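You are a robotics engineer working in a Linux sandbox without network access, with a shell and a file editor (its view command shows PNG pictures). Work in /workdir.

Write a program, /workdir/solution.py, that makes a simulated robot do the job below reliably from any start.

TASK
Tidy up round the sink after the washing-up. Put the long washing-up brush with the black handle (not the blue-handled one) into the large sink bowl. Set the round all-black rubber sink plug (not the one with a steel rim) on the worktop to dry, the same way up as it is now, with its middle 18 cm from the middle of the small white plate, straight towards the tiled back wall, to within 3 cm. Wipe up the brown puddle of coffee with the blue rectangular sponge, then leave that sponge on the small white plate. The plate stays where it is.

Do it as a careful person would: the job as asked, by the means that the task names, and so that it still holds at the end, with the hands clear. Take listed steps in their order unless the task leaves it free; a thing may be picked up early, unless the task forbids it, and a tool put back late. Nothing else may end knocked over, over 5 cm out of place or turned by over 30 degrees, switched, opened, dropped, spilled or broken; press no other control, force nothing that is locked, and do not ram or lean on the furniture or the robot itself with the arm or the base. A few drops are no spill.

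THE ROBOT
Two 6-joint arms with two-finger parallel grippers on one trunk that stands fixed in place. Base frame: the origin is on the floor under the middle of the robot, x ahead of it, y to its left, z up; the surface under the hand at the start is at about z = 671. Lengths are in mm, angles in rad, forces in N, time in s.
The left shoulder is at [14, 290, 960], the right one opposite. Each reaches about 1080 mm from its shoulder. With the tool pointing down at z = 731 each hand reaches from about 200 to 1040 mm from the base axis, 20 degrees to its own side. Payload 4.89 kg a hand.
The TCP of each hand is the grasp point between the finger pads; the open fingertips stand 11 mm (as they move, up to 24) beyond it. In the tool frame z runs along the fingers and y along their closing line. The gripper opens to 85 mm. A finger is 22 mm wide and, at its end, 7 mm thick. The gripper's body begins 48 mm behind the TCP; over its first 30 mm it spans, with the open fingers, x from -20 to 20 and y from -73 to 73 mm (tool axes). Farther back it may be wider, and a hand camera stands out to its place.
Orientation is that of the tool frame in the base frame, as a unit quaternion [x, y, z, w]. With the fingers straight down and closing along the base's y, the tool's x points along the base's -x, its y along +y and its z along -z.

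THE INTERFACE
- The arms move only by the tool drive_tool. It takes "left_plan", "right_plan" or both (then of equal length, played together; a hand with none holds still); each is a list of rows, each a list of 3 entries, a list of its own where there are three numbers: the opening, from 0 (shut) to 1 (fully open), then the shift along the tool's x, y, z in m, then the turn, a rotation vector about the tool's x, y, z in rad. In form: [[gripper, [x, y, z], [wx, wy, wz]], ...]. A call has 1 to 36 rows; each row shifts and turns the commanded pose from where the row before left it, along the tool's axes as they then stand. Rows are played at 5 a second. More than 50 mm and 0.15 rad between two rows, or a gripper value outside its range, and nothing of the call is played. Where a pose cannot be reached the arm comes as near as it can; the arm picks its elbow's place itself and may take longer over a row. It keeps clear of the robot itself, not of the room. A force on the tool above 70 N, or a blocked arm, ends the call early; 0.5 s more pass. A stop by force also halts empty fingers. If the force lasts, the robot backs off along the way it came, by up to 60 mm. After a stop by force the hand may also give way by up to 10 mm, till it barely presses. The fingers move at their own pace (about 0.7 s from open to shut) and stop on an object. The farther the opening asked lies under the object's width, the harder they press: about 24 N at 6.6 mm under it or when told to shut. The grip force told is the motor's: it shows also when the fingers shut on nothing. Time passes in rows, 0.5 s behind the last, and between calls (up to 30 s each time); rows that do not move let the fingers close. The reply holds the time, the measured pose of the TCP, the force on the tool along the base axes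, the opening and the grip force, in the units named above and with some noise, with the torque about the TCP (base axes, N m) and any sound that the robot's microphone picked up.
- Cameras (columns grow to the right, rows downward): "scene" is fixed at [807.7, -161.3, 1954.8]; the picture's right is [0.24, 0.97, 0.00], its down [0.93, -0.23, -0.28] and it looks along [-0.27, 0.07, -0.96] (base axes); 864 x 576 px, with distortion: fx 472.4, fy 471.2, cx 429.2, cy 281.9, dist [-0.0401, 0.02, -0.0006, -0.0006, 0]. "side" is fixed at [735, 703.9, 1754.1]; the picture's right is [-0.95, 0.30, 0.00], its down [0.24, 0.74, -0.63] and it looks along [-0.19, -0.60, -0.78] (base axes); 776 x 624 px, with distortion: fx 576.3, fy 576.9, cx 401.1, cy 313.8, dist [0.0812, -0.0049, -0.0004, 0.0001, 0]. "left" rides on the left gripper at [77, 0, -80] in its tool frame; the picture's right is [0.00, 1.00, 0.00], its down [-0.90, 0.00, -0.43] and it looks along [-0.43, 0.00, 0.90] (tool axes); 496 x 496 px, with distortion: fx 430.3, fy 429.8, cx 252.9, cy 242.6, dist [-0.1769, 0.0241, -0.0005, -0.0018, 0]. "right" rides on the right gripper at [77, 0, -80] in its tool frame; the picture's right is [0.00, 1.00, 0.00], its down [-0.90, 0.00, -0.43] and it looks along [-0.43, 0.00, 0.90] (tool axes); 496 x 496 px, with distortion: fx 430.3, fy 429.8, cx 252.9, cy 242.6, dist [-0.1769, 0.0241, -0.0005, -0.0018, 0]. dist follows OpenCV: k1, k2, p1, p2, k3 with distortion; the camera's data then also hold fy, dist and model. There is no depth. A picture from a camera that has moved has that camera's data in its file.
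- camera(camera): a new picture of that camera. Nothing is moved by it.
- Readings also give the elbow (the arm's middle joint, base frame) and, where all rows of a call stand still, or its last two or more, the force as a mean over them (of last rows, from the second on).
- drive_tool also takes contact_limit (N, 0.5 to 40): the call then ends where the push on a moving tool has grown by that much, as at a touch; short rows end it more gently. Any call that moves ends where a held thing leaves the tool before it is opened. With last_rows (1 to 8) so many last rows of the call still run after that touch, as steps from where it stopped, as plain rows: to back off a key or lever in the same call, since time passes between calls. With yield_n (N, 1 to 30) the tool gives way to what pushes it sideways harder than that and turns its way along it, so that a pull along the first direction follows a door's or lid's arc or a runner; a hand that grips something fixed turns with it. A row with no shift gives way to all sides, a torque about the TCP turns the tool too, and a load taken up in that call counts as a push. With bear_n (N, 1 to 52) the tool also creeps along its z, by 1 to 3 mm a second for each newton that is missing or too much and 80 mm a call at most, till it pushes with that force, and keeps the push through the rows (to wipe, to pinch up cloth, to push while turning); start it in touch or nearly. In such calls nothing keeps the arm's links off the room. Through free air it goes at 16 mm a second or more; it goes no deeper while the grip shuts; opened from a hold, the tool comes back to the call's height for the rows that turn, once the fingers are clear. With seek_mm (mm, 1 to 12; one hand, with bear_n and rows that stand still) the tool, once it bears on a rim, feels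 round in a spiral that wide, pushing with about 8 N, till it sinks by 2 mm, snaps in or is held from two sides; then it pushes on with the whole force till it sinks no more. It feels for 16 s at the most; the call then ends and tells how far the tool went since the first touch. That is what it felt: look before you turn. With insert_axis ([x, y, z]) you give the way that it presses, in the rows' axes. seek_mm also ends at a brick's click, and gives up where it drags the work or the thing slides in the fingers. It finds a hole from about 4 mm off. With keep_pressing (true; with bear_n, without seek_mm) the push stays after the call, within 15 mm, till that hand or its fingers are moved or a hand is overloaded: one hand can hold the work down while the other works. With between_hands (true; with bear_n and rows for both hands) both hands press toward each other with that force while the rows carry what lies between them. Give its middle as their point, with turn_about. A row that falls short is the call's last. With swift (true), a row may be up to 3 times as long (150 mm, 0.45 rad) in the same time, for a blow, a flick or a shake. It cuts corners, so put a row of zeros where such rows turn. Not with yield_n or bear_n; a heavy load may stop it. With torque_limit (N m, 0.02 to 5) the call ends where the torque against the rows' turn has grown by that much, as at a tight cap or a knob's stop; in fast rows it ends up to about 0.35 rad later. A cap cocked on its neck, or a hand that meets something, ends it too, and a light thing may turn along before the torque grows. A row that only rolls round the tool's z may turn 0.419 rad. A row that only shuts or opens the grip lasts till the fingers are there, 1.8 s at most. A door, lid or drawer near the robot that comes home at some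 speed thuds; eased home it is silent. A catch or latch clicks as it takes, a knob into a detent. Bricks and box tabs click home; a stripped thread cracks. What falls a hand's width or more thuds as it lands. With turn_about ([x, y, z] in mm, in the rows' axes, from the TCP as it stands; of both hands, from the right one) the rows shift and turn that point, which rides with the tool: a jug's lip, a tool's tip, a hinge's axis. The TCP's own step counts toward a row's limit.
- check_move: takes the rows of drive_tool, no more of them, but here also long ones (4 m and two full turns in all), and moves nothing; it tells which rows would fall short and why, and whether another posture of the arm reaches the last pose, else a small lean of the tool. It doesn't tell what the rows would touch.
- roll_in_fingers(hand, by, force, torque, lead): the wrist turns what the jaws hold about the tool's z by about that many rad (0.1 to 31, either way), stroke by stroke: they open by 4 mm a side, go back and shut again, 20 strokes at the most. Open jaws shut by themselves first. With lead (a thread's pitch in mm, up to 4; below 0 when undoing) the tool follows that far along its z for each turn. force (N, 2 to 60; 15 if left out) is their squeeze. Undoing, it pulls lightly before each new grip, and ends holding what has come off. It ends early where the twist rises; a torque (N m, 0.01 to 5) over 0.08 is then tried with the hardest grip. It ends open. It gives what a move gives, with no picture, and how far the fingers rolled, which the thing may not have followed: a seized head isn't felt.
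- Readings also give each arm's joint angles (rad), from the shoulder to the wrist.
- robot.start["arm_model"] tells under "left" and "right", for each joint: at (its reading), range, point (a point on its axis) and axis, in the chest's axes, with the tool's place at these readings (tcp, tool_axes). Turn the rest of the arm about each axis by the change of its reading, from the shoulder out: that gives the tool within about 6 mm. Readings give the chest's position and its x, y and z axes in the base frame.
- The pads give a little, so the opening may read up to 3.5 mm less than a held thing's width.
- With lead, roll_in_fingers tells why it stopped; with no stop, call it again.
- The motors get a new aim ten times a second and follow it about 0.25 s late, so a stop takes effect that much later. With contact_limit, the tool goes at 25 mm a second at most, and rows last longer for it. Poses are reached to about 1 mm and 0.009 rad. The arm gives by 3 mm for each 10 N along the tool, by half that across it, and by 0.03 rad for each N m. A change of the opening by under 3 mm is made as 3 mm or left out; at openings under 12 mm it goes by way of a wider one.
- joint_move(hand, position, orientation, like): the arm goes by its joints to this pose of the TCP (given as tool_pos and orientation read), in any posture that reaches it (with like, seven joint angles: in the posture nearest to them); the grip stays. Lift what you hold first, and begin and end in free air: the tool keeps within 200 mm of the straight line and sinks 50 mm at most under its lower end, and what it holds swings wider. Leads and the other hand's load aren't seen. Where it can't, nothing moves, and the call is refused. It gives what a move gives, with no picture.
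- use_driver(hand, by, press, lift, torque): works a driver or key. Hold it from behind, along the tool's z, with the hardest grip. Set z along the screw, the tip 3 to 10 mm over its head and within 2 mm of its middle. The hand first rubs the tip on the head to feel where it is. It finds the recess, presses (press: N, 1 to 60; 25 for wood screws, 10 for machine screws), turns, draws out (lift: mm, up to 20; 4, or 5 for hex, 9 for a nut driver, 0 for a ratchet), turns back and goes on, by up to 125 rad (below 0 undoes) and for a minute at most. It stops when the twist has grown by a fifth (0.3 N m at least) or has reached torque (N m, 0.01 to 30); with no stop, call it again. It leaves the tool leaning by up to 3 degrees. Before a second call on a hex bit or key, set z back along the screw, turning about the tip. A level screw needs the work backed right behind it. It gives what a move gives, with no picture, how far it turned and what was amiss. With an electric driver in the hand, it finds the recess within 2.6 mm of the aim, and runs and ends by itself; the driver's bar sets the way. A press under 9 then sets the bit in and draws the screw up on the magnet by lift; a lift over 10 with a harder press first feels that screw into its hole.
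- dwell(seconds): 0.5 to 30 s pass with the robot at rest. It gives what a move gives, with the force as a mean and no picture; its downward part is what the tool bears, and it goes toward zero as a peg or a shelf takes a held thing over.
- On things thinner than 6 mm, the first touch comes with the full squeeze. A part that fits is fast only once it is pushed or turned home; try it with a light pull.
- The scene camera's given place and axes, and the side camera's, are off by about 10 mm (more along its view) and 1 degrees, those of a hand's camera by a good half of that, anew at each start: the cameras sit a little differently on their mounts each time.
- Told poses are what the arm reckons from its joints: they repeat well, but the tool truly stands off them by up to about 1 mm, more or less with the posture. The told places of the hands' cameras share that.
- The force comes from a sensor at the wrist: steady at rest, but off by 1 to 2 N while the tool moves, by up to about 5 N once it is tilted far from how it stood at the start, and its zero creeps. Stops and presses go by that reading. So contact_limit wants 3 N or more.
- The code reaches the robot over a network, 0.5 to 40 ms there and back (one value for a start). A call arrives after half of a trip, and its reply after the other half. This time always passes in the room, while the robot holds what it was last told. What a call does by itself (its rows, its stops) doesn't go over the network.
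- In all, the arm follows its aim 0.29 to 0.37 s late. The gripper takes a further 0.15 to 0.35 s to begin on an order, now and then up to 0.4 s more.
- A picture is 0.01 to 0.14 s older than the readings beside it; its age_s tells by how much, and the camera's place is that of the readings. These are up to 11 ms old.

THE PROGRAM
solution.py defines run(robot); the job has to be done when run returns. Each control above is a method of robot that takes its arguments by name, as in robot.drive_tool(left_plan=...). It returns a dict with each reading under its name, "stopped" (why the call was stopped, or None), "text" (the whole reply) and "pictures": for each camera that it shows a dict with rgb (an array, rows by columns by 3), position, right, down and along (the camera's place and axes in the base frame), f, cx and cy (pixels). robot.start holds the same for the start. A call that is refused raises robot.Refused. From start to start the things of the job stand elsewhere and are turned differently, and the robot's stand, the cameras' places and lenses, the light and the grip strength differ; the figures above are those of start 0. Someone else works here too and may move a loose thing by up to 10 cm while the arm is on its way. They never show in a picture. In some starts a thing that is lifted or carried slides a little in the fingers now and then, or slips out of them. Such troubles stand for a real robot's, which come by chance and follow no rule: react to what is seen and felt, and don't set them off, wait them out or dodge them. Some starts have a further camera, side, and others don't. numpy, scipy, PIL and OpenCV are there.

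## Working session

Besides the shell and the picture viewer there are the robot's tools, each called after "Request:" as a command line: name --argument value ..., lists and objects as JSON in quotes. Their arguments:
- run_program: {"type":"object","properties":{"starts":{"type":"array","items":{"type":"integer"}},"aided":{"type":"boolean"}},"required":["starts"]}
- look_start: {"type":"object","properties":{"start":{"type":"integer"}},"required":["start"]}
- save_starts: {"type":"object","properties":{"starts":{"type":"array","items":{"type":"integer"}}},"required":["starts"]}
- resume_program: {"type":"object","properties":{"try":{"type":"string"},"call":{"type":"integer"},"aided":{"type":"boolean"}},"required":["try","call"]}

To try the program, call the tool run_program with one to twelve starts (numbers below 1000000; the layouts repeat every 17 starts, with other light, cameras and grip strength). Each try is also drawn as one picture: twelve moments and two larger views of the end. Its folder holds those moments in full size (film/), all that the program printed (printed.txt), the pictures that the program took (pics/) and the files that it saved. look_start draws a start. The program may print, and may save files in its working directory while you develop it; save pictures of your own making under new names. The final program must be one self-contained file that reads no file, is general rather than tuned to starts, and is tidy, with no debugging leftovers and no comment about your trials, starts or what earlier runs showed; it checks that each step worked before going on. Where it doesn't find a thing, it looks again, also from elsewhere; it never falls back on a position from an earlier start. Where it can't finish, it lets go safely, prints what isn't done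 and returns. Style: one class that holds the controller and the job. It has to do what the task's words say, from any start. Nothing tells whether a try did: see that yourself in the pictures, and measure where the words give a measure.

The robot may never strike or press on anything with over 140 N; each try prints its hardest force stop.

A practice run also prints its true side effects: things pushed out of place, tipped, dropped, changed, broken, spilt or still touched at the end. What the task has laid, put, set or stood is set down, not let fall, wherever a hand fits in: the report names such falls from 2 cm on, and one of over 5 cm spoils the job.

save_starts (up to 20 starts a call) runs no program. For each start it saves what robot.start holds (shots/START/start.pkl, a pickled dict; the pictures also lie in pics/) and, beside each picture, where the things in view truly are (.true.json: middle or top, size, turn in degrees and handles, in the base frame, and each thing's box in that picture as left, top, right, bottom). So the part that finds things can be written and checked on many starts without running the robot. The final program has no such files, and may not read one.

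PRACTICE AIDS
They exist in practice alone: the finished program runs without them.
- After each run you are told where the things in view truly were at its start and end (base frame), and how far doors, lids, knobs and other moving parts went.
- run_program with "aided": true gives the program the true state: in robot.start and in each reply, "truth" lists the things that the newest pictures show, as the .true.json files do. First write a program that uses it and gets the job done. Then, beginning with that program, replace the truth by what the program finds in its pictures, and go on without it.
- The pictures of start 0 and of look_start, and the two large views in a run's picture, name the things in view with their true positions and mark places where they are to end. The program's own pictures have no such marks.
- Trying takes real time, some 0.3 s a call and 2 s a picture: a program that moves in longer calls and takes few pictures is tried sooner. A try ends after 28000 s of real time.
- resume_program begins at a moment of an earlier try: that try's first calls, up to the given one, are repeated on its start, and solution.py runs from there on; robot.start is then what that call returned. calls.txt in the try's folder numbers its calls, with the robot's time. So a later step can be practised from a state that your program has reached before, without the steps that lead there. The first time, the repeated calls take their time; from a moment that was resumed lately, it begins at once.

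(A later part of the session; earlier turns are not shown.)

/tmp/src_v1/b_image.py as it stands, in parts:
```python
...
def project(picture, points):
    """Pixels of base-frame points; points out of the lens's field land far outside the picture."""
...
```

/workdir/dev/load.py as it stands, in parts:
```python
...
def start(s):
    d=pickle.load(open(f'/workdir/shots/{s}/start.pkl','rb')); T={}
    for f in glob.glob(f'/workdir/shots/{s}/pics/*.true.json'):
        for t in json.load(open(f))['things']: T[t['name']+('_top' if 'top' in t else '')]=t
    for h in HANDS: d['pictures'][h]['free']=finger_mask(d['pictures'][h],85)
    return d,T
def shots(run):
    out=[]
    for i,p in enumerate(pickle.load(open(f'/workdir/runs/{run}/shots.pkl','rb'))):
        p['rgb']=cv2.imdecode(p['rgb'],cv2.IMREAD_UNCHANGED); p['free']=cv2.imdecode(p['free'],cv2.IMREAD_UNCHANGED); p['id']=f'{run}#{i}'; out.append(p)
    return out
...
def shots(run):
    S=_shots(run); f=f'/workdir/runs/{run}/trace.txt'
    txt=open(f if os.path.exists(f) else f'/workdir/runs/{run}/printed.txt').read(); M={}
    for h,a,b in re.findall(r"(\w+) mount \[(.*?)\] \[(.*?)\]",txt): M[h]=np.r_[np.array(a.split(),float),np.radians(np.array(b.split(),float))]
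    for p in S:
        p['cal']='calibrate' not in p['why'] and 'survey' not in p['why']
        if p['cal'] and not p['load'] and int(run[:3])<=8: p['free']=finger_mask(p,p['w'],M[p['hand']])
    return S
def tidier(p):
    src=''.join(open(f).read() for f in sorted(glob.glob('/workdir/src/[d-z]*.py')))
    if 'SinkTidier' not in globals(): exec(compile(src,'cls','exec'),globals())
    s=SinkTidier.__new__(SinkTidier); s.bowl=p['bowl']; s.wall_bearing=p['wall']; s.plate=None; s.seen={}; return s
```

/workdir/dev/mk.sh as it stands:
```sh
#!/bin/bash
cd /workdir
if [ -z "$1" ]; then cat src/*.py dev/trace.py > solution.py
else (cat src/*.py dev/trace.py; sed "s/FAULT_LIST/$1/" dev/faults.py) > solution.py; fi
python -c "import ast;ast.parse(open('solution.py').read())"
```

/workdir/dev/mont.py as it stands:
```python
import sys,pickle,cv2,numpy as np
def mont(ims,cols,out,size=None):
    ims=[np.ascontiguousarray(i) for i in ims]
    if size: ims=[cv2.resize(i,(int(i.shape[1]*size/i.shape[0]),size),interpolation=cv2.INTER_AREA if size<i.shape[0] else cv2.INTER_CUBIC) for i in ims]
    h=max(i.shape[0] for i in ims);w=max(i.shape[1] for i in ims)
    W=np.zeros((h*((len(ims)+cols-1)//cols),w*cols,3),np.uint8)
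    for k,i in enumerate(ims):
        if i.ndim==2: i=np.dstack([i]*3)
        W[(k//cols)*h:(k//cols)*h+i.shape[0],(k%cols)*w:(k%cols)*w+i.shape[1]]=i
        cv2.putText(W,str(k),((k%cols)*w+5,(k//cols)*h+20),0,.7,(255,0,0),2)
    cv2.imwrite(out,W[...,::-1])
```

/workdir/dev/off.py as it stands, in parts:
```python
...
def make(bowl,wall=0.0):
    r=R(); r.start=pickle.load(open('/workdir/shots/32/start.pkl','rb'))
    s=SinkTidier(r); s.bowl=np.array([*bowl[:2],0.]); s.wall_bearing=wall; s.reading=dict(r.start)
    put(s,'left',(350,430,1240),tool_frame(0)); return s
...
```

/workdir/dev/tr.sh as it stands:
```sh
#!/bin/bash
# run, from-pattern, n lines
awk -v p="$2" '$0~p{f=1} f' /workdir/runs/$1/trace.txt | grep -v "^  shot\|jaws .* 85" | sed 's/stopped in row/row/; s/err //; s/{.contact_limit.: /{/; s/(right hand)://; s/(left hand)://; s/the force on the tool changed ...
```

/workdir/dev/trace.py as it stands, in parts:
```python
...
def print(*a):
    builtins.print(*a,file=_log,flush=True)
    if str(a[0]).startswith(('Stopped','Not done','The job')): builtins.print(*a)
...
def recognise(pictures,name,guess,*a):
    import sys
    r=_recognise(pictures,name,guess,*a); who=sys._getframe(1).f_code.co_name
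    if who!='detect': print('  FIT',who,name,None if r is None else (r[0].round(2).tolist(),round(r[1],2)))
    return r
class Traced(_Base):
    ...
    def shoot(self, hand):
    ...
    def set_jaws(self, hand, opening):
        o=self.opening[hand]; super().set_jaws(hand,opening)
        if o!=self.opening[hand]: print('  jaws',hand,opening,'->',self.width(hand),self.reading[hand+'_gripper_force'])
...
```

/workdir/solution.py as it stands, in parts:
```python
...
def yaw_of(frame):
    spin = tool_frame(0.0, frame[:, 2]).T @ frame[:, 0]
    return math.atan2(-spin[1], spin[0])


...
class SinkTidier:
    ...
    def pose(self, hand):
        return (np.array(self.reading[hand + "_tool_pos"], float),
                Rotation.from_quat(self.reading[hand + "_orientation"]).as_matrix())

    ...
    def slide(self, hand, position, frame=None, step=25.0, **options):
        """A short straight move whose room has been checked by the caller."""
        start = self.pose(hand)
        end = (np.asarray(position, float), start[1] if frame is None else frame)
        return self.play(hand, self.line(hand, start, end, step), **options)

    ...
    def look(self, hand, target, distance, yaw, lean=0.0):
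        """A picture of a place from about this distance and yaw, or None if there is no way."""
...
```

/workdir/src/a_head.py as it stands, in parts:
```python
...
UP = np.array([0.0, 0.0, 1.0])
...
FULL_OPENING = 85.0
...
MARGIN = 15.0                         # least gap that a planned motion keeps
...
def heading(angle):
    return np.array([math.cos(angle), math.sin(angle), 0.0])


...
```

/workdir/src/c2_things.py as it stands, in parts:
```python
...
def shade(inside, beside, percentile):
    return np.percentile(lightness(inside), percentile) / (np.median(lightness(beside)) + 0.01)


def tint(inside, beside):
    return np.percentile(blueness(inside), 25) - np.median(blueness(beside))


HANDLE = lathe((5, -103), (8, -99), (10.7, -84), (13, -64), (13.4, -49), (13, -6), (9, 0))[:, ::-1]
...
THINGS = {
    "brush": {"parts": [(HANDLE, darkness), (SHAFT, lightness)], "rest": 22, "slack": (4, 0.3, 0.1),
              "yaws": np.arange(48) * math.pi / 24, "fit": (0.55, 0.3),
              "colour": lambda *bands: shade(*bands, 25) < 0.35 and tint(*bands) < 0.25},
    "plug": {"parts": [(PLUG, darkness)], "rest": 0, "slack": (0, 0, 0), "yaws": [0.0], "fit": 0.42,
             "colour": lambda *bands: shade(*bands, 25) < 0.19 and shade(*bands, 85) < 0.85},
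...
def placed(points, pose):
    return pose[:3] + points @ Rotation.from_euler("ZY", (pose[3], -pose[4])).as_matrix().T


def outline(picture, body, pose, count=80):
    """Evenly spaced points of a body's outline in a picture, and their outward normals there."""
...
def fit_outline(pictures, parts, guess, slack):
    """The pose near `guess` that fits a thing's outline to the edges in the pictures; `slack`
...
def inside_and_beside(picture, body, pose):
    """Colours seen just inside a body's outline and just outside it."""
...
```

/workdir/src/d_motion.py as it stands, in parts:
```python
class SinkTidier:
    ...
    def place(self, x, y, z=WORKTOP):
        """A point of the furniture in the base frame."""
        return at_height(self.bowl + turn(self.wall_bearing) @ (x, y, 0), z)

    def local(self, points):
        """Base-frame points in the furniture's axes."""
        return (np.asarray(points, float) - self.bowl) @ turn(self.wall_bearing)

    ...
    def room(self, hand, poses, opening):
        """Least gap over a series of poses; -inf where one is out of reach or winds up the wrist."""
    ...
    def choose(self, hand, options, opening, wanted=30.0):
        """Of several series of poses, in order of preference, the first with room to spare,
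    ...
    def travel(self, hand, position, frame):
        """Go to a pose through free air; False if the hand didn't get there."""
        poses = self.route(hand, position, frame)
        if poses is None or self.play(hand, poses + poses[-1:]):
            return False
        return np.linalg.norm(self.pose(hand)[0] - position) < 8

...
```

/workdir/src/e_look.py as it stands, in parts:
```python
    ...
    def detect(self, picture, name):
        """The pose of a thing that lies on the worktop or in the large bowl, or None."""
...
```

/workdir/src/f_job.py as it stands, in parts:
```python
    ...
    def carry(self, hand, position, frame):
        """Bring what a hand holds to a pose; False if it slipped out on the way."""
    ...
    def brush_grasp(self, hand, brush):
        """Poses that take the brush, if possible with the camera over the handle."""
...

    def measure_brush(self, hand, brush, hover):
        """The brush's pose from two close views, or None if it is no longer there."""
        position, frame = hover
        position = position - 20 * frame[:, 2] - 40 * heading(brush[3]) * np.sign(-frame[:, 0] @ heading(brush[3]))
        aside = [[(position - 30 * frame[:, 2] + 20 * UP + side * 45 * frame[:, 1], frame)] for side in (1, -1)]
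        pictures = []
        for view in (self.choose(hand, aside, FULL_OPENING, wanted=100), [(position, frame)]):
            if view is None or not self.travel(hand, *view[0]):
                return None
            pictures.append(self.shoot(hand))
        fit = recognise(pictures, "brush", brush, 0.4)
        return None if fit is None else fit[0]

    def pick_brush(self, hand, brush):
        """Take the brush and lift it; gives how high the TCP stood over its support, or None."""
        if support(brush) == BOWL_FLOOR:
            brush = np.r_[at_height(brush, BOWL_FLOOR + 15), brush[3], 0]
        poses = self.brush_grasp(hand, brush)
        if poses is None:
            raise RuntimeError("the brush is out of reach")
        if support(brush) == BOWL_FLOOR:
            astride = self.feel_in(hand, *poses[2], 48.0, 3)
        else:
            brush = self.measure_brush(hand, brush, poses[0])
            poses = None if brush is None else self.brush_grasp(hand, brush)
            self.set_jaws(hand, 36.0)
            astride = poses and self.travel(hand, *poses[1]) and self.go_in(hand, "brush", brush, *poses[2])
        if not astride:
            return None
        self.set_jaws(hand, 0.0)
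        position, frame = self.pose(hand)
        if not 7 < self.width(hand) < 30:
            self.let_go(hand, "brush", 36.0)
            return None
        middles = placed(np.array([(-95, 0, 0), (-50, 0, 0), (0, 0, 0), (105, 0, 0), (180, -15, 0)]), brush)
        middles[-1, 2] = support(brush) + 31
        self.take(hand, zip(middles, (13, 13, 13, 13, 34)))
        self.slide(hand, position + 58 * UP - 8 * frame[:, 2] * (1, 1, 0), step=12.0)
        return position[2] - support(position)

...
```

View /workdir/dev/z.png

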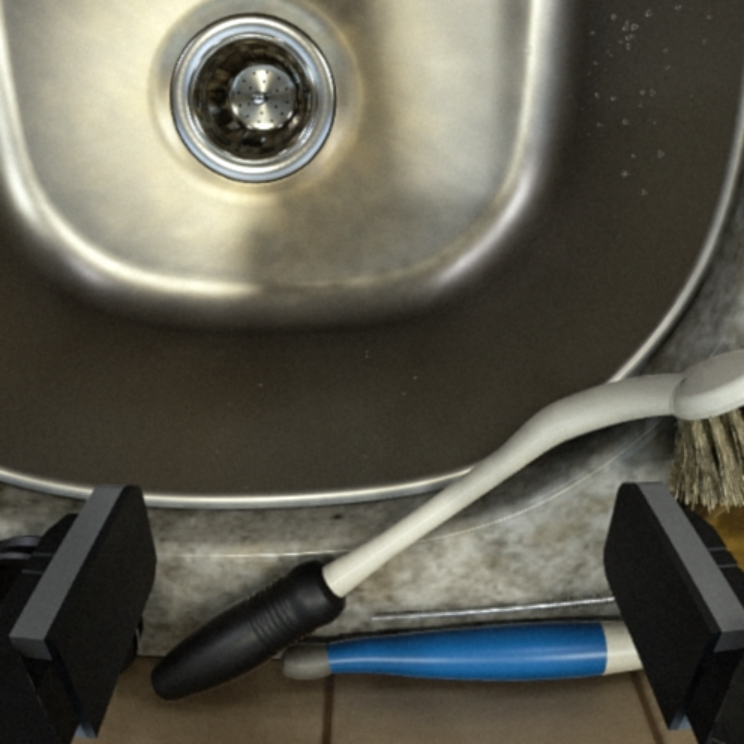

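```bash
cd /workdir; python - <<'EOF'
F='src/f_job.py'
s=open(F).read(); a=s.index('    def measure_brush'); e=s.index('    def pick_brush')
s=s[:a]+'''    def measure_brush(self, hand, brush, hover):
        """The brush's pose from two views, as close as there is room for, or None if it is no
        longer there."""
        position, frame = hover
        to_camera = heading(brush[3]) * np.sign(frame[:, 0] @ heading(brush[3]))
        close = [position - back * frame[:, 2] + shift * to_camera
                 for back, shift in ((20, 40), (0, 25), (-15, 10))]
        aside = [close[0] - 30 * frame[:, 2] + 20 * UP + side * 45 * frame[:, 1] for side in (1, -1)]
        pictures = [self.last_picture]
        for spots, wanted in ((aside, math.inf), (close, MARGIN)):
            view = self.choose(hand, [[(spot, frame)] for spot in spots], FULL_OPENING, wanted)
            if view is not None and self.travel(hand, *view[0]):
                pictures.append(self.shoot(hand))
        fit = recognise(pictures[-2:], "brush", brush, 0.4)
        return None if fit is None else fit[0]

'''+s[e:]
open(F,'w').write(s)
EOF
cat > /tmp/c.py <<'EOF'
exec(open('/workdir/dev/off.py').read())
for bowl,b in (((681,-262),(246,52,924,2.18,-.13)),((631,-315),(260,69,937,1.89,.16)),((581,-215),(260,69,937,1.89,.16)),((681,-315),(260,69,937,1.89,.16))):
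    s=make(bowl); brush=np.r_[s.place(*b[:3]),b[3:]]; hand='right'
    position,frame=s.brush_grasp('right',brush)[0]
    to_camera = heading(brush[3]) * np.sign(frame[:, 0] @ heading(brush[3]))
    close = [position - back * frame[:, 2] + shift * to_camera for back, shift in ((20, 40), (0, 25), (-15, 10))]
    aside = [close[0] - 30 * frame[:, 2] + 20 * UP + side * 45 * frame[:, 1] for side in (1, -1)]
    print([ (s.local(p).round().tolist(),round(s.room(hand,[(p,frame)],85))) for p in aside+close])
EOF
python /tmp/c.py; dev/tr.sh 013_start13 "FOUND brush" 8; dev/mk.sh
```

```text
[([161.0, 12.0, 1084.0], -18), ([229.0, 64.0, 1110.0], -8), ([203.0, 43.0, 1048.0], 5), ([199.0, 59.0, 1029.0], 10), ([194.0, 74.0, 1015.0], 15)]
[([147.0, 54.0, 1063.0], 49), ([222.0, 71.0, 1109.0], 1), ([200.0, 67.0, 1040.0], 28), ([205.0, 85.0, 1023.0], 28), ([208.0, 101.0, 1011.0], 28)]
[([147.0, 54.0, 1063.0], 22), ([222.0, 71.0, 1109.0], 1), ([200.0, 67.0, 1040.0], 21), ([205.0, 85.0, 1023.0], 28), ([208.0, 101.0, 1011.0], 28)]
[([147.0, 54.0, 1063.0], 49), ([222.0, 71.0, 1109.0], 1), ([200.0, 67.0, 1040.0], 28), ([205.0, 85.0, 1023.0], 28), ([208.0, 101.0, 1011.0], 28)]
 FOUND brush [ 8.9363e+02 -1.9488e+02 9.3147e+02 1.7700e+00 -2.0000e-02]
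 47.9 r n=19 to [ 771 -201 1063] [1. 0.3 0.1] yaw 102 w 85.0 0.1 F [0.1, 2.0, 0.1] gap 53 
 49.2 r n=3 to [ 824 -190 1040] [ 0.2 0.2 -0.5] yaw 102 w 85.0 0.1 F [-0.5, 1.6, -0.1] gap 33 
 FIT measure_brush brush ([890.11, -194.24, 936.98, 1.87, 0.15], 1.7)
 jaws right 36.0 -> 36.4 0.0
 52.8 r n=3 to [ 850 -147 985] [-0.1 -0.6 -0.1] yaw 103 w 36.4 0.0 F [-0.2, 1.6, 0.2] gap 45 
 FIT is_at brush ([889.42, -194.91, 939.49, 1.9, 0.18], 0.97)
 56.2 r n=12 to [ 872 -140 947] [ 0.1 -0.2 -0.5] yaw 103 w 36.4 0.1 F [-0.5, 1.7, 0.7] gap 22 {5} 
```

```bash
cd /workdir; python - <<'EOF'
def sub(f,a,b):
    s=open(f).read(); assert s.count(a)==1,(f,a,s.count(a)); open(f,'w').write(s.replace(a,b))
sub('src/f_job.py','''        fit = recognise(pictures[-2:], "brush", brush, 0.4)
''','''        if len(pictures) < 2:
            pictures += filter(None, [self.look(hand, brush[:3], 300, yaw_of(frame))])
        fit = recognise(pictures[-2:], "brush", brush, 0.4)
''')
EOF
cat > dev/early.py <<'EOF'

import random
_B3 = SinkTidier
class Early(_B3):
    """One drop of the brush and one of the plug, early in their carry."""
    todo = None
    def draw_clear(self, hand):
        import sys
        who = sys._getframe(1).f_code.co_name
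        if self.todo is None:
            self.rnd = random.Random(int(np.asarray(self.robot.start['pictures']['scene']['rgb']).sum()))
            self.todo = {'put_brush_in_bowl', 'put_plug_behind_plate'}
        if who not in self.todo: return super().draw_clear(hand)
        self.todo.remove(who); share = self.rnd.uniform(0, 0.7 if 'brush' in who else 0.3); slide = self.slide
        def part(hand, position, frame):
            p = self.pose(hand)[0]; slide(hand, p + share * (position - p), frame)
        self.slide = part; super().draw_clear(hand); self.slide = slide
        self.set_jaws(hand, 34.0); self.reading = self.robot.dwell(seconds=1.0); self.set_jaws(hand, 0.0)
        print('  INJECTED drop', who, round(share, 2))
    def wipe_up_coffee(self): pass
    def put_sponge_on_plate(self): pass
SinkTidier = Early
EOF
cat src/*.py dev/trace.py dev/early.py > solution.py
```

```text
(no output)
```

Request:
run_program --starts '[17,18,19,32,20,21,22,23]' --aided true

```text
start 17: the program ran to its end; ended at 189 s after 92 calls; force stops 0; side effects: dish brush was dropped, not set down; dish brush was let fall 6 cm into its place; picture: runs/020_start17/film.png
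truly, at the start (base frame, mm): dish brush middle [883.0, -188.0, 937.0], turned -90.0 degrees; large sink bowl top [550.0, -316.0, 667.0], turned -90.0 degrees; rubber stopper middle [895.0, -389.0, 924.0], turned -90.0 degrees; left worktop top [550.0, 320.0, 910.0], turned -90.0 degrees; blue sponge middle [380.0, 0.0, 923.0]; side plate top [451.0, 221.0, 916.0], turned -90.0 degrees; side plate middle [451.0, 221.0, 920.0], turned -90.0 degrees; tap spout middle [765.0, -543.0, 1259.0], turned to 0.0 degrees (shut -42.0, open 42.0); lid middle [814.0, -36.0, 1039.0], turned -50.0 degrees; tap lever middle [844.0, -594.0, 1027.0], turned to 0.0 degrees (shut 0.0, open 28.0); tap heat control middle [845.0, -588.0, 997.0], turned to 0.0 degrees (shut 0.0, open 60.0); rinse aid bottle middle [814.0, -36.0, 977.0], turned -50.0 degrees
truly, at the end (base frame, mm): dish brush middle [896.0, -176.0, 938.0], turned -81.0 degrees; large sink bowl top [550.0, -316.0, 667.0], turned -90.0 degrees; rubber stopper middle [632.0, 219.0, 924.0], turned 141.0 degrees; left worktop top [550.0, 320.0, 910.0], turned -90.0 degrees; blue sponge middle [380.0, 0.0, 923.0]; side plate top [451.0, 221.0, 916.0], turned -90.0 degrees; side plate middle [451.0, 221.0, 920.0], turned -90.0 degrees
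truly, parts that move: tap spout turns from -42 (shut) to 42 (open) degrees: 0 at the start, 0 to 0 on the way, 0 at the end; tap lever turns from 0 (shut) to 28 (open) degrees: 0 at the start, 0 to 0 on the way, 0 at the end; tap heat control turns from 0 (shut) to 60 (open) degrees: 0 at the start, 0 to 0 on the way, 0 at the end; top drawer slides from 0 (shut) to 477 (open) mm: 0 at the start, 0 to 0 on the way, 0 at the end; left sink cupboard door turns from 0 (shut) to 108 (open) degrees: 0 at the start, 0 to 0 on the way, 0 at the end; second drawer slides from 0 (shut) to 477 (open) mm: 0 at the start, 0 to 0 on the way, 0 at the end
Not done: put the brush into the large bowl (the brush is out of reach).

start 18: the program ran to its end; ended at 580 s after 319 calls; force stops 0; side effects: black stopper tipped; black stopper was dropped, not set down; picture: runs/020_start18/film.png
truly, at the start (base frame, mm): dish brush middle [933.0, -138.0, 937.0], turned -90.0 degrees; large sink bowl top [600.0, -266.0, 667.0], turned -90.0 degrees; rubber stopper middle [945.0, -339.0, 924.0], turned -90.0 degrees; left worktop top [600.0, 370.0, 910.0], turned -90.0 degrees; blue sponge middle [430.0, 50.0, 923.0]; side plate top [428.0, 221.0, 916.0], turned -90.0 degrees; side plate middle [428.0, 221.0, 920.0], turned -90.0 degrees; tap spout middle [815.0, -493.0, 1259.0], turned to 0.0 degrees (shut -42.0, open 42.0); lid middle [864.0, 14.0, 1039.0], turned -50.0 degrees
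truly, at the end (base frame, mm): dish brush middle [620.0, -257.0, 691.0], turned -105.0 degrees; large sink bowl top [600.0, -266.0, 667.0], turned -90.0 degrees; rubber stopper middle [770.0, -299.0, 675.0], turned 109.0 degrees; left worktop top [600.0, 370.0, 910.0], turned -90.0 degrees; blue sponge middle [430.0, 50.0, 923.0]; side plate top [428.0, 221.0, 916.0], turned -90.0 degrees; side plate middle [428.0, 221.0, 920.0], turned -90.0 degrees
truly, parts that move: tap spout turns from -42 (shut) to 42 (open) degrees: 0 at the start, 0 to 0 on the way, 0 at the end; tap lever turns from 0 (shut) to 28 (open) degrees: 0 at the start, 0 to 0 on the way, 0 at the end; tap heat control turns from 0 (shut) to 60 (open) degrees: 0 at the start, 0 to 0 on the way, 0 at the end; left sink cupboard door turns from 0 (shut) to 108 (open) degrees: 0 at the start, 0 to 0 on the way, 0 at the end
Not done: set the plug behind the plate (the plug could not be set in its place).

start 19: the program ran to its end; ended at 728 s after 368 calls; force stops 0; side effects: black stopper tipped; black stopper was dropped, not set down; picture: runs/020_start19/film.png
truly, at the start (base frame, mm): dish brush middle [833.0, -138.0, 937.0], turned -90.0 degrees; large sink bowl top [500.0, -266.0, 667.0], turned -90.0 degrees; rubber stopper middle [845.0, -339.0, 924.0], turned -90.0 degrees; left worktop top [500.0, 370.0, 910.0], turned -90.0 degrees; blue sponge middle [330.0, 50.0, 923.0]; side plate top [435.0, 317.0, 916.0], turned -90.0 degrees; side plate middle [435.0, 317.0, 920.0], turned -90.0 degrees; lid middle [764.0, 14.0, 1039.0], turned -50.0 degrees; tap spout middle [715.0, -493.0, 1259.0], turned to 0.0 degrees (shut -42.0, open 42.0); rinse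 aid bottle middle [764.0, 14.0, 977.0], turned -50.0 degrees; kitchen roll middle [810.0, 570.0, 1025.0], turned -90.0 degrees; brush dish middle [821.0, -20.0, 922.0], turned -90.0 degrees; tap lever middle [794.0, -544.0, 1027.0], turned to 0.0 degrees (shut 0.0, open 28.0); tap heat control middle [795.0, -538.0, 997.0], turned to 0.0 degrees (shut 0.0, open 60.0); straw brush middle [857.0, -127.0, 913.0], turned -87.0 degrees
truly, at the end (base frame, mm): dish brush middle [434.0, -247.0, 688.0], turned -118.0 degrees; large sink bowl top [500.0, -266.0, 667.0], turned -90.0 degrees; rubber stopper middle [624.0, -281.0, 674.0], turned 23.0 degrees; left worktop top [500.0, 370.0, 910.0], turned -90.0 degrees; blue sponge middle [330.0, 50.0, 923.0]; side plate top [435.0, 317.0, 916.0], turned -90.0 degrees; side plate middle [435.0, 317.0, 920.0], turned -90.0 degrees; tap spout middle [715.0, -493.0, 1259.0], turned to 0.0 degrees (shut -42.0, open 42.0)
truly, parts that move: tap spout turns from -42 (shut) to 42 (open) degrees: 0 at the start, 0 to 0 on the way, 0 at the end; tap lever turns from 0 (shut) to 28 (open) degrees: 0 at the start, 0 to 0 on the way, 0 at the end; tap heat control turns from 0 (shut) to 60 (open) degrees: 0 at the start, 0 to 0 on the way, 0 at the end
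Not done: set the plug behind the plate (the plug could not be set in its place).

start 32: the program ran to its end; ended at 197 s after 105 calls; force stops 0; side effects: dish brush was let fall 4 cm into its place; picture: runs/020_start32/film.png
truly, at the start (base frame, mm): dish brush middle [883.0, -88.0, 937.0], turned -90.0 degrees; large sink bowl top [550.0, -216.0, 667.0], turned -90.0 degrees; rubber stopper middle [895.0, -289.0, 924.0], turned -90.0 degrees; left worktop top [550.0, 420.0, 910.0], turned -90.0 degrees; blue sponge middle [380.0, 100.0, 923.0]; side plate top [508.0, 480.0, 916.0], turned -90.0 degrees; side plate middle [508.0, 480.0, 920.0], turned -90.0 degrees; lid middle [814.0, 64.0, 1039.0], turned -50.0 degrees; tap spout middle [765.0, -442.0, 1259.0], turned to 0.0 degrees (shut -42.0, open 42.0)
truly, at the end (base frame, mm): dish brush middle [900.0, -76.0, 937.0], turned -77.0 degrees; large sink bowl top [550.0, -216.0, 667.0], turned -90.0 degrees; rubber stopper middle [689.0, 478.0, 924.0], turned -43.0 degrees; left worktop top [550.0, 420.0, 910.0], turned -90.0 degrees; blue sponge middle [380.0, 100.0, 923.0]; side plate top [508.0, 480.0, 916.0], turned -90.0 degrees; side plate middle [508.0, 480.0, 920.0], turned -90.0 degrees; tap spout middle [765.0, -442.0, 1259.0], turned to 0.0 degrees (shut -42.0, open 42.0)
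truly, parts that move: tap spout turns from -42 (shut) to 42 (open) degrees: 0 at the start, 0 to 0 on the way, 0 at the end; top drawer slides from 0 (shut) to 477 (open) mm: 0 at the start, 0 to 0 on the way, 0 at the end; tap lever turns from 0 (shut) to 28 (open) degrees: 0 at the start, 0 to 0 on the way, 0 at the end; tap heat control turns from 0 (shut) to 60 (open) degrees: 0 at the start, 0 to 0 on the way, 0 at the end; left sink cupboard door turns from 0 (shut) to 108 (open) degrees: 0 at the start, 0 to 0 on the way, 0 at the end; second drawer slides from 0 (shut) to 477 (open) mm: 0 at the start, 0 to 0 on the way, 0 at the end
Not done: put the brush into the large bowl (the brush is out of reach).

start 20: the program ran to its end; ended at 252 s after 126 calls; force stops 0; side effects: none; picture: runs/020_start20/film.png
truly, at the start (base frame, mm): dish brush middle [833.0, -188.0, 937.0], turned -90.0 degrees; large sink bowl top [500.0, -316.0, 667.0], turned -90.0 degrees; rubber stopper middle [845.0, -389.0, 924.0], turned -90.0 degrees; left worktop top [500.0, 320.0, 910.0], turned -90.0 degrees; blue sponge middle [330.0, 0.0, 923.0]; side plate top [526.0, 400.0, 916.0], turned -90.0 degrees; side plate middle [526.0, 400.0, 920.0], turned -90.0 degrees; lid middle [764.0, -36.0, 1039.0], turned -50.0 degrees; tap spout middle [715.0, -543.0, 1259.0], turned to 0.0 degrees (shut -42.0, open 42.0); rinse aid bottle middle [764.0, -36.0, 977.0], turned -50.0 degrees; brush dish middle [821.0, -70.0, 922.0], turned -90.0 degrees
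truly, at the end (base frame, mm): dish brush middle [509.0, -322.0, 689.0], turned -56.0 degrees; large sink bowl top [500.0, -316.0, 667.0], turned -90.0 degrees; rubber stopper middle [707.0, 398.0, 924.0], turned 59.0 degrees; left worktop top [500.0, 320.0, 910.0], turned -90.0 degrees; blue sponge middle [330.0, 0.0, 923.0]; side plate top [526.0, 400.0, 916.0], turned -90.0 degrees; side plate middle [526.0, 400.0, 920.0], turned -90.0 degrees; tap spout middle [715.0, -543.0, 1259.0], turned to 0.0 degrees (shut -42.0, open 42.0)
truly, parts that move: tap spout turns from -42 (shut) to 42 (open) degrees: 0 at the start, 0 to 0 on the way, 0 at the end; tap lever turns from 0 (shut) to 28 (open) degrees: 0 at the start, 0 to 0 on the way, 0 at the end; tap heat control turns from 0 (shut) to 60 (open) degrees: 0 at the start, 0 to 0 on the way, 0 at the end; left sink cupboard door turns from 0 (shut) to 108 (open) degrees: 0 at the start, 0 to 0 on the way, 0 at the end
The job is done.

start 21: the program ran to its end; ended at 265 s after 131 calls; force stops 0; side effects: none; picture: runs/020_start21/film.png
truly, at the start (base frame, mm): dish brush middle [883.0, -138.0, 937.0], turned -90.0 degrees; large sink bowl top [550.0, -266.0, 667.0], turned -90.0 degrees; rubber stopper middle [895.0, -339.0, 924.0], turned -90.0 degrees; left worktop top [550.0, 370.0, 910.0], turned -90.0 degrees; blue sponge middle [380.0, 50.0, 923.0]; side plate top [506.0, 431.0, 916.0], turned -90.0 degrees; side plate middle [506.0, 431.0, 920.0], turned -90.0 degrees; kitchen roll middle [860.0, 570.0, 1025.0], turned -90.0 degrees; lid middle [814.0, 14.0, 1039.0], turned -50.0 degrees; rinse aid bottle middle [814.0, 14.0, 977.0], turned -50.0 degrees
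truly, at the end (base frame, mm): dish brush middle [493.0, -249.0, 687.0], turned -67.0 degrees; large sink bowl top [550.0, -266.0, 667.0], turned -90.0 degrees; rubber stopper middle [686.0, 430.0, 924.0], turned -168.0 degrees; left worktop top [550.0, 370.0, 910.0], turned -90.0 degrees; blue sponge middle [380.0, 50.0, 923.0]; side plate top [506.0, 431.0, 916.0], turned -90.0 degrees; side plate middle [506.0, 431.0, 920.0], turned -90.0 degrees; tap spout middle [765.0, -492.0, 1259.0], turned to 0.0 degrees (shut -42.0, open 42.0)
truly, parts that move: tap spout turns from -42 (shut) to 42 (open) degrees: 0 at the start, 0 to 0 on the way, 0 at the end; tap lever turns from 0 (shut) to 28 (open) degrees: 0 at the start, 0 to 0 on the way, 0 at the end; tap heat control turns from 0 (shut) to 60 (open) degrees: 0 at the start, 0 to 0 on the way, 0 at the end
The job is done.

start 22: the program ran to its end; ended at 245 s after 129 calls; force stops 0; side effects: black stopper tipped; black stopper was dropped, not set down; picture: runs/020_start22/film.png
truly, at the start (base frame, mm): dish brush middle [883.0, -138.0, 937.0], turned -90.0 degrees; large sink bowl top [550.0, -266.0, 667.0], turned -90.0 degrees; rubber stopper middle [895.0, -339.0, 924.0], turned -90.0 degrees; left worktop top [550.0, 370.0, 910.0], turned -90.0 degrees; blue sponge middle [380.0, 50.0, 923.0]; side plate top [456.0, 438.0, 916.0], turned -90.0 degrees; side plate middle [456.0, 438.0, 920.0], turned -90.0 degrees; tap spout middle [765.0, -493.0, 1259.0], turned to 0.0 degrees (shut -42.0, open 42.0); lid middle [814.0, 14.0, 1039.0], turned -50.0 degrees; kitchen roll middle [860.0, 570.0, 1025.0], turned -90.0 degrees; rinse aid bottle middle [814.0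, 14.0, 977.0], turned -50.0 degrees
truly, at the end (base frame, mm): dish brush middle [565.0, -258.0, 691.0], turned -101.0 degrees; large sink bowl top [550.0, -266.0, 667.0], turned -90.0 degrees; rubber stopper middle [567.0, -395.0, 696.0], turned -111.0 degrees; left worktop top [550.0, 370.0, 910.0], turned -90.0 degrees; blue sponge middle [380.0, 50.0, 923.0]; side plate top [456.0, 438.0, 916.0], turned -90.0 degrees; side plate middle [456.0, 438.0, 920.0], turned -90.0 degrees; tap spout middle [765.0, -493.0, 1259.0], turned to 0.0 degrees (shut -42.0, open 42.0)
truly, parts that move: tap spout turns from -42 (shut) to 42 (open) degrees: 0 at the start, 0 to 0 on the way, 0 at the end; tap lever turns from 0 (shut) to 28 (open) degrees: 0 at the start, 0 to 0 on the way, 0 at the end; tap heat control turns from 0 (shut) to 60 (open) degrees: 0 at the start, 0 to 0 on the way, 0 at the end
Not done: set the plug behind the plate (the plug is out of reach).

start 23: the program ran to its end; ended at 271 s after 133 calls; force stops 0; side effects: none; picture: runs/020_start23/film.png
truly, at the start (base frame, mm): dish brush middle [883.0, -88.0, 937.0], turned -90.0 degrees; large sink bowl top [550.0, -216.0, 667.0], turned -90.0 degrees; rubber stopper middle [895.0, -289.0, 924.0], turned -90.0 degrees; left worktop top [550.0, 420.0, 910.0], turned -90.0 degrees; blue sponge middle [380.0, 100.0, 923.0]; side plate top [488.0, 559.0, 916.0], turned -90.0 degrees; lid middle [814.0, 64.0, 1039.0], turned -50.0 degrees; rinse aid bottle middle [814.0, 64.0, 977.0], turned -50.0 degrees; tap spout middle [765.0, -442.0, 1259.0], turned to 0.0 degrees (shut -42.0, open 42.0); brush dish middle [871.0, 30.0, 922.0], turned -90.0 degrees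; side plate middle [488.0, 559.0, 920.0], turned -90.0 degrees; straw brush middle [907.0, -76.0, 913.0], turned -87.0 degrees
truly, at the end (base frame, mm): dish brush middle [560.0, -213.0, 679.0], turned -65.0 degrees; large sink bowl top [550.0, -216.0, 667.0], turned -90.0 degrees; rubber stopper middle [670.0, 557.0, 924.0], turned -162.0 degrees; left worktop top [550.0, 420.0, 910.0], turned -90.0 degrees; blue sponge middle [380.0, 100.0, 923.0]; side plate top [488.0, 559.0, 916.0], turned -90.0 degrees; side plate middle [488.0, 559.0, 920.0], turned -90.0 degrees; tap spout middle [765.0, -442.0, 1259.0], turned to 0.0 degrees (shut -42.0, open 42.0)
truly, parts that move: tap spout turns from -42 (shut) to 42 (open) degrees: 0 at the start, 0 to 0 on the way, 0 at the end; top drawer slides from 0 (shut) to 477 (open) mm: 0 at the start, 0 to 0 on the way, 0 at the end; tap lever turns from 0 (shut) to 28 (open) degrees: 0 at the start, 0 to 0 on the way, 0 at the end; tap heat control turns from 0 (shut) to 60 (open) degrees: 0 at the start, 0 to 0 on the way, 0 at the end; second drawer slides from 0 (shut) to 477 (open) mm: 0 at the start, 0 to 0 on the way, 0 at the end
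The job is done.
```

```bash
cd /workdir; for s in 17 32 18 19 22 20 21 23; do echo == $s; grep -E "TRUTH rubber|TRUTH dish|INJECTED|RESULT|jaws right 0.0|FOUND (brush)" runs/020_start$s/trace.txt | sed 's/TRUTH rubber stopper/P/; s/TRUTH dish brush/B/; s/\.0\([], ]\)/\1/g; s/jaws right 0 -> /w/; s/\[[0-9]*, [0-9]*\] t.*//; s/INJECTED drop put_/DROP /; s/e+0//g' | tr -s ' ' | tr '\n' ';' | cut -c1-1000; echo; done
```

```text
== 17
 B [883, -188, 937] -90 1 ; P [895, -389, 924] -90 0 ; FOUND brush [ 8.86022 -2.44532 9.44002 1.88000 1.5000e-01]; w12.6 29.6; B [879, -189, 995] -90 1 ; B [875, -194, 997] -90 1 ; w0 22.2; DROP brush_in_bowl 0.08; B [896, -176, 938] -81 108 ; FOUND brush [ 8.95952 -2.32432 9.43092 1.48000 1.4000e-01]; w14.1 29.7; P [889, -386, 969] -90 0 ; P [883, -384, 971] -90 0 ; w0 24.2; DROP plug_behind_plate 0.08; P [650, -339, 674] -88 0 ; w13.3 29.6; P [651, -340, 715] -87 5 ; P [582, -311, 740] -87 5 ; P [632, 219, 968] 141 5 ; P [633, 220, 926] 141 5 ; FOUND brush [ 9.02752 -2.32652 9.31492 1.46000 1.1000e-01];

== 32
 B [883, -88, 937] -90 1 ; P [895, -289, 924] -90 0 ; FOUND brush [ 8.97492 -1.44582 9.26722 1.72000 -9.0000e-02]; w12.8 26.4; B [881, -88, 996] -90 2 ; B [873, -95, 999] -90 2 ; w0 21.9; DROP brush_in_bowl 0.14; B [900, -76, 937] -77 108 ; FOUND brush [ 9.08872 -1.32322 9.35122 1.47000 4.0000e-02]; w12.5 26.7; P [891, -285, 969] -89 1 ; P [881, -283, 973] -90 1 ; w0 22.0; DROP plug_behind_plate 0.15; P [716, -197, 674] 149 0 ; w13.1 26.8; P [714, -195, 719] 146 3 ; P [683, 169, 967] -70 4 ; P [683, 169, 925] -70 3 ; P [677, 170, 970] -69 2 ; P [689, 480, 969] -42 2 ; P [689, 479, 925] -42 2 ; FOUND brush [ 9.11522 -1.31782 9.29932 1.49000 3.0000e-02];

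== 18
 B [933, -138, 937] -90 1 ; P [945, -339, 924] -90 0 ; FOUND brush [ 9.45532 -1.94052 9.31062 1.73000 -8.0000e-02]; w12.9 25.1; B [938, -137, 976] -87 19 ; B [926, -149, 981] -87 19 ; w0 20.4; DROP brush_in_bowl 0.22; B [919, -138, 937] -98 1 ; FOUND brush [ 9.24812 -1.96072 9.26622 1.60000 -9.0000e-02]; w12.9 24.9; B [915, -140, 995] -98 1 ; B [875, -202, 1021] -98 1 ; B [621, -258, 983] -102 25 ; B [622, -258, 771] -102 25 ; B [623, -257, 698] -104 18 ; B [620, -257, 691] -105 1 ; FOUND brush [ 6.11942 -3.11182 7.02002 1.60000 1.1000e-01]; w13.6 25.0; P [941, -335, 972] -88 4 ; P [927, -329, 977] -88 4 ; w0 20.3; DROP plug_behind_plate 0.2; P [774, -285, 675] 95 178 ; w0 19.8; w0 18.2; w0 20.2; w0 20.2; w0 20.0; w0 18.3; w0 19.9; w0 19.6; w0 15.1; w0 20.2; w0 19.6; FOUND brush [ 6.13762 -3.13142 6.97842 1.57000 3.0000e-02]; w0 20.7; w0 20.1; w0 20.0; w0 20.5; w0 20.2; w0 18.8; w0 20.5; w0 18.8; w0 18.5; w0 20.7; w0 18.2; w0 18.4;

== 19
 B [833, -138, 937] -90 1 ; P [845, -339, 924] -90 0 ; FOUND brush [ 8.42642 -1.95052 9.33492 1.77000 -2.0000e-02]; w12.7 21.4; B [830, -139, 996] -90 1 ; B [812, -154, 1003] -90 1 ; w0 17.0; DROP brush_in_bowl 0.3; B [822, -139, 937] -96 1 ; FOUND brush [ 8.24662 -1.96062 9.33922 1.73000 1.0000e-02]; w12.7 20.7; FOUND brush [ 8.29802 -1.95442 9.28462 1.65000 -1.2000e-01]; w12.7 20.4; B [819, -138, 995] -95 1 ; B [778, -201, 1019] -95 1 ; B [520, -261, 988] -100 25 ; B [521, -261, 772] -100 25 ; B [523, -260, 699] -103 15 ; B [520, -260, 691] -102 1 ; FOUND brush [ 5.20222 -3.19262 6.79142 1.56000 -1.7000e-01]; w14.4 20.6; P [840, -336, 969] -90 0 ; P [837, -333, 971] -90 0 ; w0 16.4; DROP plug_behind_plate 0.07; B [467, -261, 686] -102 74 ; P [484, -307, 692] -71 42 ; w0 16.2; w7.7 20.9; B [434, -248, 688] -118 74 ; P [460, -304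, 683] -101 13 ; w13.2 20.3; P [463, -302, 728] -102 12 ; P [640, -257, 674] 38 178 ; w0 16.7; P [633, -260, 674] 37 180 ; w0 16.1; P [633, -264, 674] 25 180 ;

== 22
 B [883, -138, 937] -90 1 ; P [895, -339, 924] -90 0 ; FOUND brush [ 8.93702 -1.94852 9.32682 1.74000 -6.0000e-02]; w12.4 24.3; B [879, -140, 995] -91 1 ; B [864, -152, 1002] -91 1 ; w0 18.0; DROP brush_in_bowl 0.27; B [867, -140, 937] -99 1 ; FOUND brush [ 8.71722 -1.97442 9.28762 1.57000 -1.1000e-01]; w12.9 24.3; B [865, -140, 994] -99 1 ; B [841, -212, 1019] -99 1 ; B [570, -259, 989] -99 26 ; B [569, -259, 772] -99 26 ; B [569, -257, 699] -100 26 ; B [568, -256, 691] -100 1 ; FOUND brush [ 5.67752 -3.13862 6.89882 1.57000 -2.5000e-01]; w13.6 24.7; P [891, -336, 971] -89 3 ; P [873, -327, 978] -89 3 ; w0 20.0; DROP plug_behind_plate 0.27; P [568, -396, 696] -111 157 ; FOUND brush [ 5.62312 -8.86901 6.78002 1.1000e-01 2.5000e-01]; w0 20.0; w0 20.1;

== 20
 B [833, -188, 937] -90 1 ; P [845, -389, 924] -90 0 ; FOUND brush [ 8.40802 -2.45312 9.35112 1.87000 1.4000e-01]; w12.6 28.7; B [829, -190, 995] -90 1 ; B [795, -219, 1010] -90 1 ; w0 21.1; DROP brush_in_bowl 0.6; B [526, -393, 690] -19 112 ; FOUND brush [ 5.68532 -4.12772 7.02002 2.57000 1.4000e-01]; w11.5 29.3; B [528, -391, 749] -19 115 ; B [509, -321, 997] -56 115 ; B [509, -321, 770] -56 115 ; B [510, -322, 689] -56 116 ; FOUND brush [ 5.28562 -3.70242 7.02002 1.94000 1.7000e-01]; w13.7 29.1; P [840, -387, 971] -91 3 ; w0 24.1; DROP plug_behind_plate 0.01; P [630, -397, 675] -148 5 ; w12.6 29.0; P [631, -396, 719] -147 4 ; P [632, 69, 971] 27 6 ; P [633, 69, 926] 27 6 ; P [629, 73, 971] 29 3 ; P [706, 398, 970] 59 3 ; P [706, 398, 925] 59 3 ; FOUND brush [ 5.33772 -3.72652 6.89842 1.89000 2.0000e-02];

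== 21
 B [883, -138, 937] -90 1 ; P [895, -339, 924] -90 0 ; FOUND brush [ 8.94342 -1.95352 9.32812 1.76000 -2.0000e-02]; w12.4 19.5; B [880, -139, 995] -91 1 ; B [845, -170, 1010] -91 1 ; w0 15.9; DROP brush_in_bowl 0.6; B [572, -297, 691] -72 1 ; FOUND brush [ 5.81892 -3.28282 7.02002 2.17000 -3.0000e-01]; w17.6 18.4; B [581, -290, 750] -77 4 ; B [589, -277, 996] -92 4 ; B [589, -278, 771] -92 4 ; B [588, -277, 691] -92 5 ; FOUND brush [ 5.94522 -3.32532 6.95842 1.83000 1.6000e-01]; w14 19.4; P [890, -335, 970] -89 3 ; P [882, -331, 973] -89 3 ; w0 15.9; DROP plug_behind_plate 0.13; B [519, -256, 686] -68 73 ; P [511, -208, 693] 20 43 ; w0 14.5; B [512, -256, 686] -65 73 ; P [513, -209, 683] 16 10 ; w13.6 20.2; B [493, -249, 687] -67 73 ; P [500, -205, 730] -4 9 ; P [687, 117, 973] 165 9 ; P [687, 117, 928] 166 9 ; P [689, 117, 924] 165 0 ; P [683, 119, 970] 164 3 ; P [686, 429, 972] -170 3 ; P [686, 429, 925] -170 3 ; FOUND brush [ 5.19252 -3.00502 6.90052 2.17000 -2.0000e-02];

== 23
 B [883, -88, 937] -90 1 ; P [895, -289, 924] -90 0 ; FOUND brush [ 8.86812 -1.44982 9.44002 1.88000 1.6000e-01]; w12.5 39.1; B [879, -90, 995] -91 1 ; B [857, -109, 1005] -91 1 ; w0 30.4; DROP brush_in_bowl 0.39; B [697, -242, 678] -64 168 ; FOUND brush [8.51362 4.41401 9.44002 5.71000 3.0000e-02]; w12.5 39.0; P [891, -286, 970] -88 2 ; P [884, -285, 973] -88 2 ; w0 31.5; DROP plug_behind_plate 0.11; P [497, -106, 681] -68 3 ; w13.9 38.8; P [498, -107, 726] -66 2 ; P [682, 167, 971] 164 2 ; P [682, 167, 925] 164 2 ; P [679, 169, 970] 165 2 ; P [669, 557, 970] -161 2 ; P [670, 557, 925] -161 2 ; FOUND brush [ 7.09272 -2.96552 6.87522 1.61000 -2.2000e-01]; w28.4 38.7; B [696, -238, 736] -67 168 ; B [637, -191, 761] -67 168 ; B [557, -214, 985] -65 170 ; B [559, -214, 752] -65 171 ; B [560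, -213, 682] -66 169 ; FOUND brush [ 5.70172 -2.69832 6.89932 1.65000 -1.7000e-01];
```

```bash
cat > /tmp/c.py <<'EOF'
exec(open('/workdir/dev/load.py').read())
ims=[]
for run,pat in (('020_start23','8.5136'),('020_start22','5.6231'),('020_start17','8.9595'),('020_start32','9.0887')):
    L=open(f'/workdir/runs/{run}/trace.txt').read().splitlines()
    i=next(k for k,l in enumerate(L) if 'FOUND brush' in l and pat in l); n=int(next(l for l in L[i::-1] if 'shot' in l).split()[1])
    p=shots(run)[n]; s=tidier(p); pose=s.detect(p,'brush'); print(run,n,pose.round(2))
    r=fit_outline([p],THINGS['brush']['parts'],pose,np.array([1,1,1,.01,.01])*1e-3); b=inside_and_beside(p,HANDLE,pose); print(r[1:],shade(*b,25),shade(*b,85),tint(*b))
    im=p['rgb'].copy()
    for body,_ in THINGS['brush']['parts']:
        for q in project(p,placed(outline(p,body,pose)[0],pose)): cv2.circle(im,tuple(q.astype(int).tolist()),1,(0,255,0),-1)
    ims.append(im)
cv2.imwrite('/workdir/dev/z.png',np.vstack([np.hstack(ims[:2]),np.hstack(ims[2:])])[...,::-1])
EOF
cd /workdir; python /tmp/c.py
```

```text
<function run at 0x7f4b2b8656c0> 16 [8.5136e+02 4.4140e+01 9.4400e+02 5.7100e+00 3.0000e-02]
(array([1.   , 0.625]), array([0.5625, 0.4   ])) 0.24719101123595505 1.0867041198501872 -0.05462067561277197
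020_start22 33 [ 5.6231e+02 -8.8690e+01  6.7800e+02  1.1000e-01  2.5000e-01]
(array([1., 1.]), array([0.5625, 0.4375])) 0.30753564154786156 0.7137474541751527 -0.04425326531119575
020_start17 14 [ 8.9595e+02 -2.3243e+02  9.4309e+02  1.4800e+00  1.4000e-01]
(array([1., 1.]), array([0.65, 0.95])) 0.22336769759450173 0.570446735395189 0.05649906530413501
020_start32 14 [ 9.0887e+02 -1.3232e+02  9.3512e+02  1.4700e+00  4.0000e-02]
(array([1., 1.]), array([0.7375, 0.9625])) 0.273356401384083 0.6955017301038062 0.06962272049559856
```

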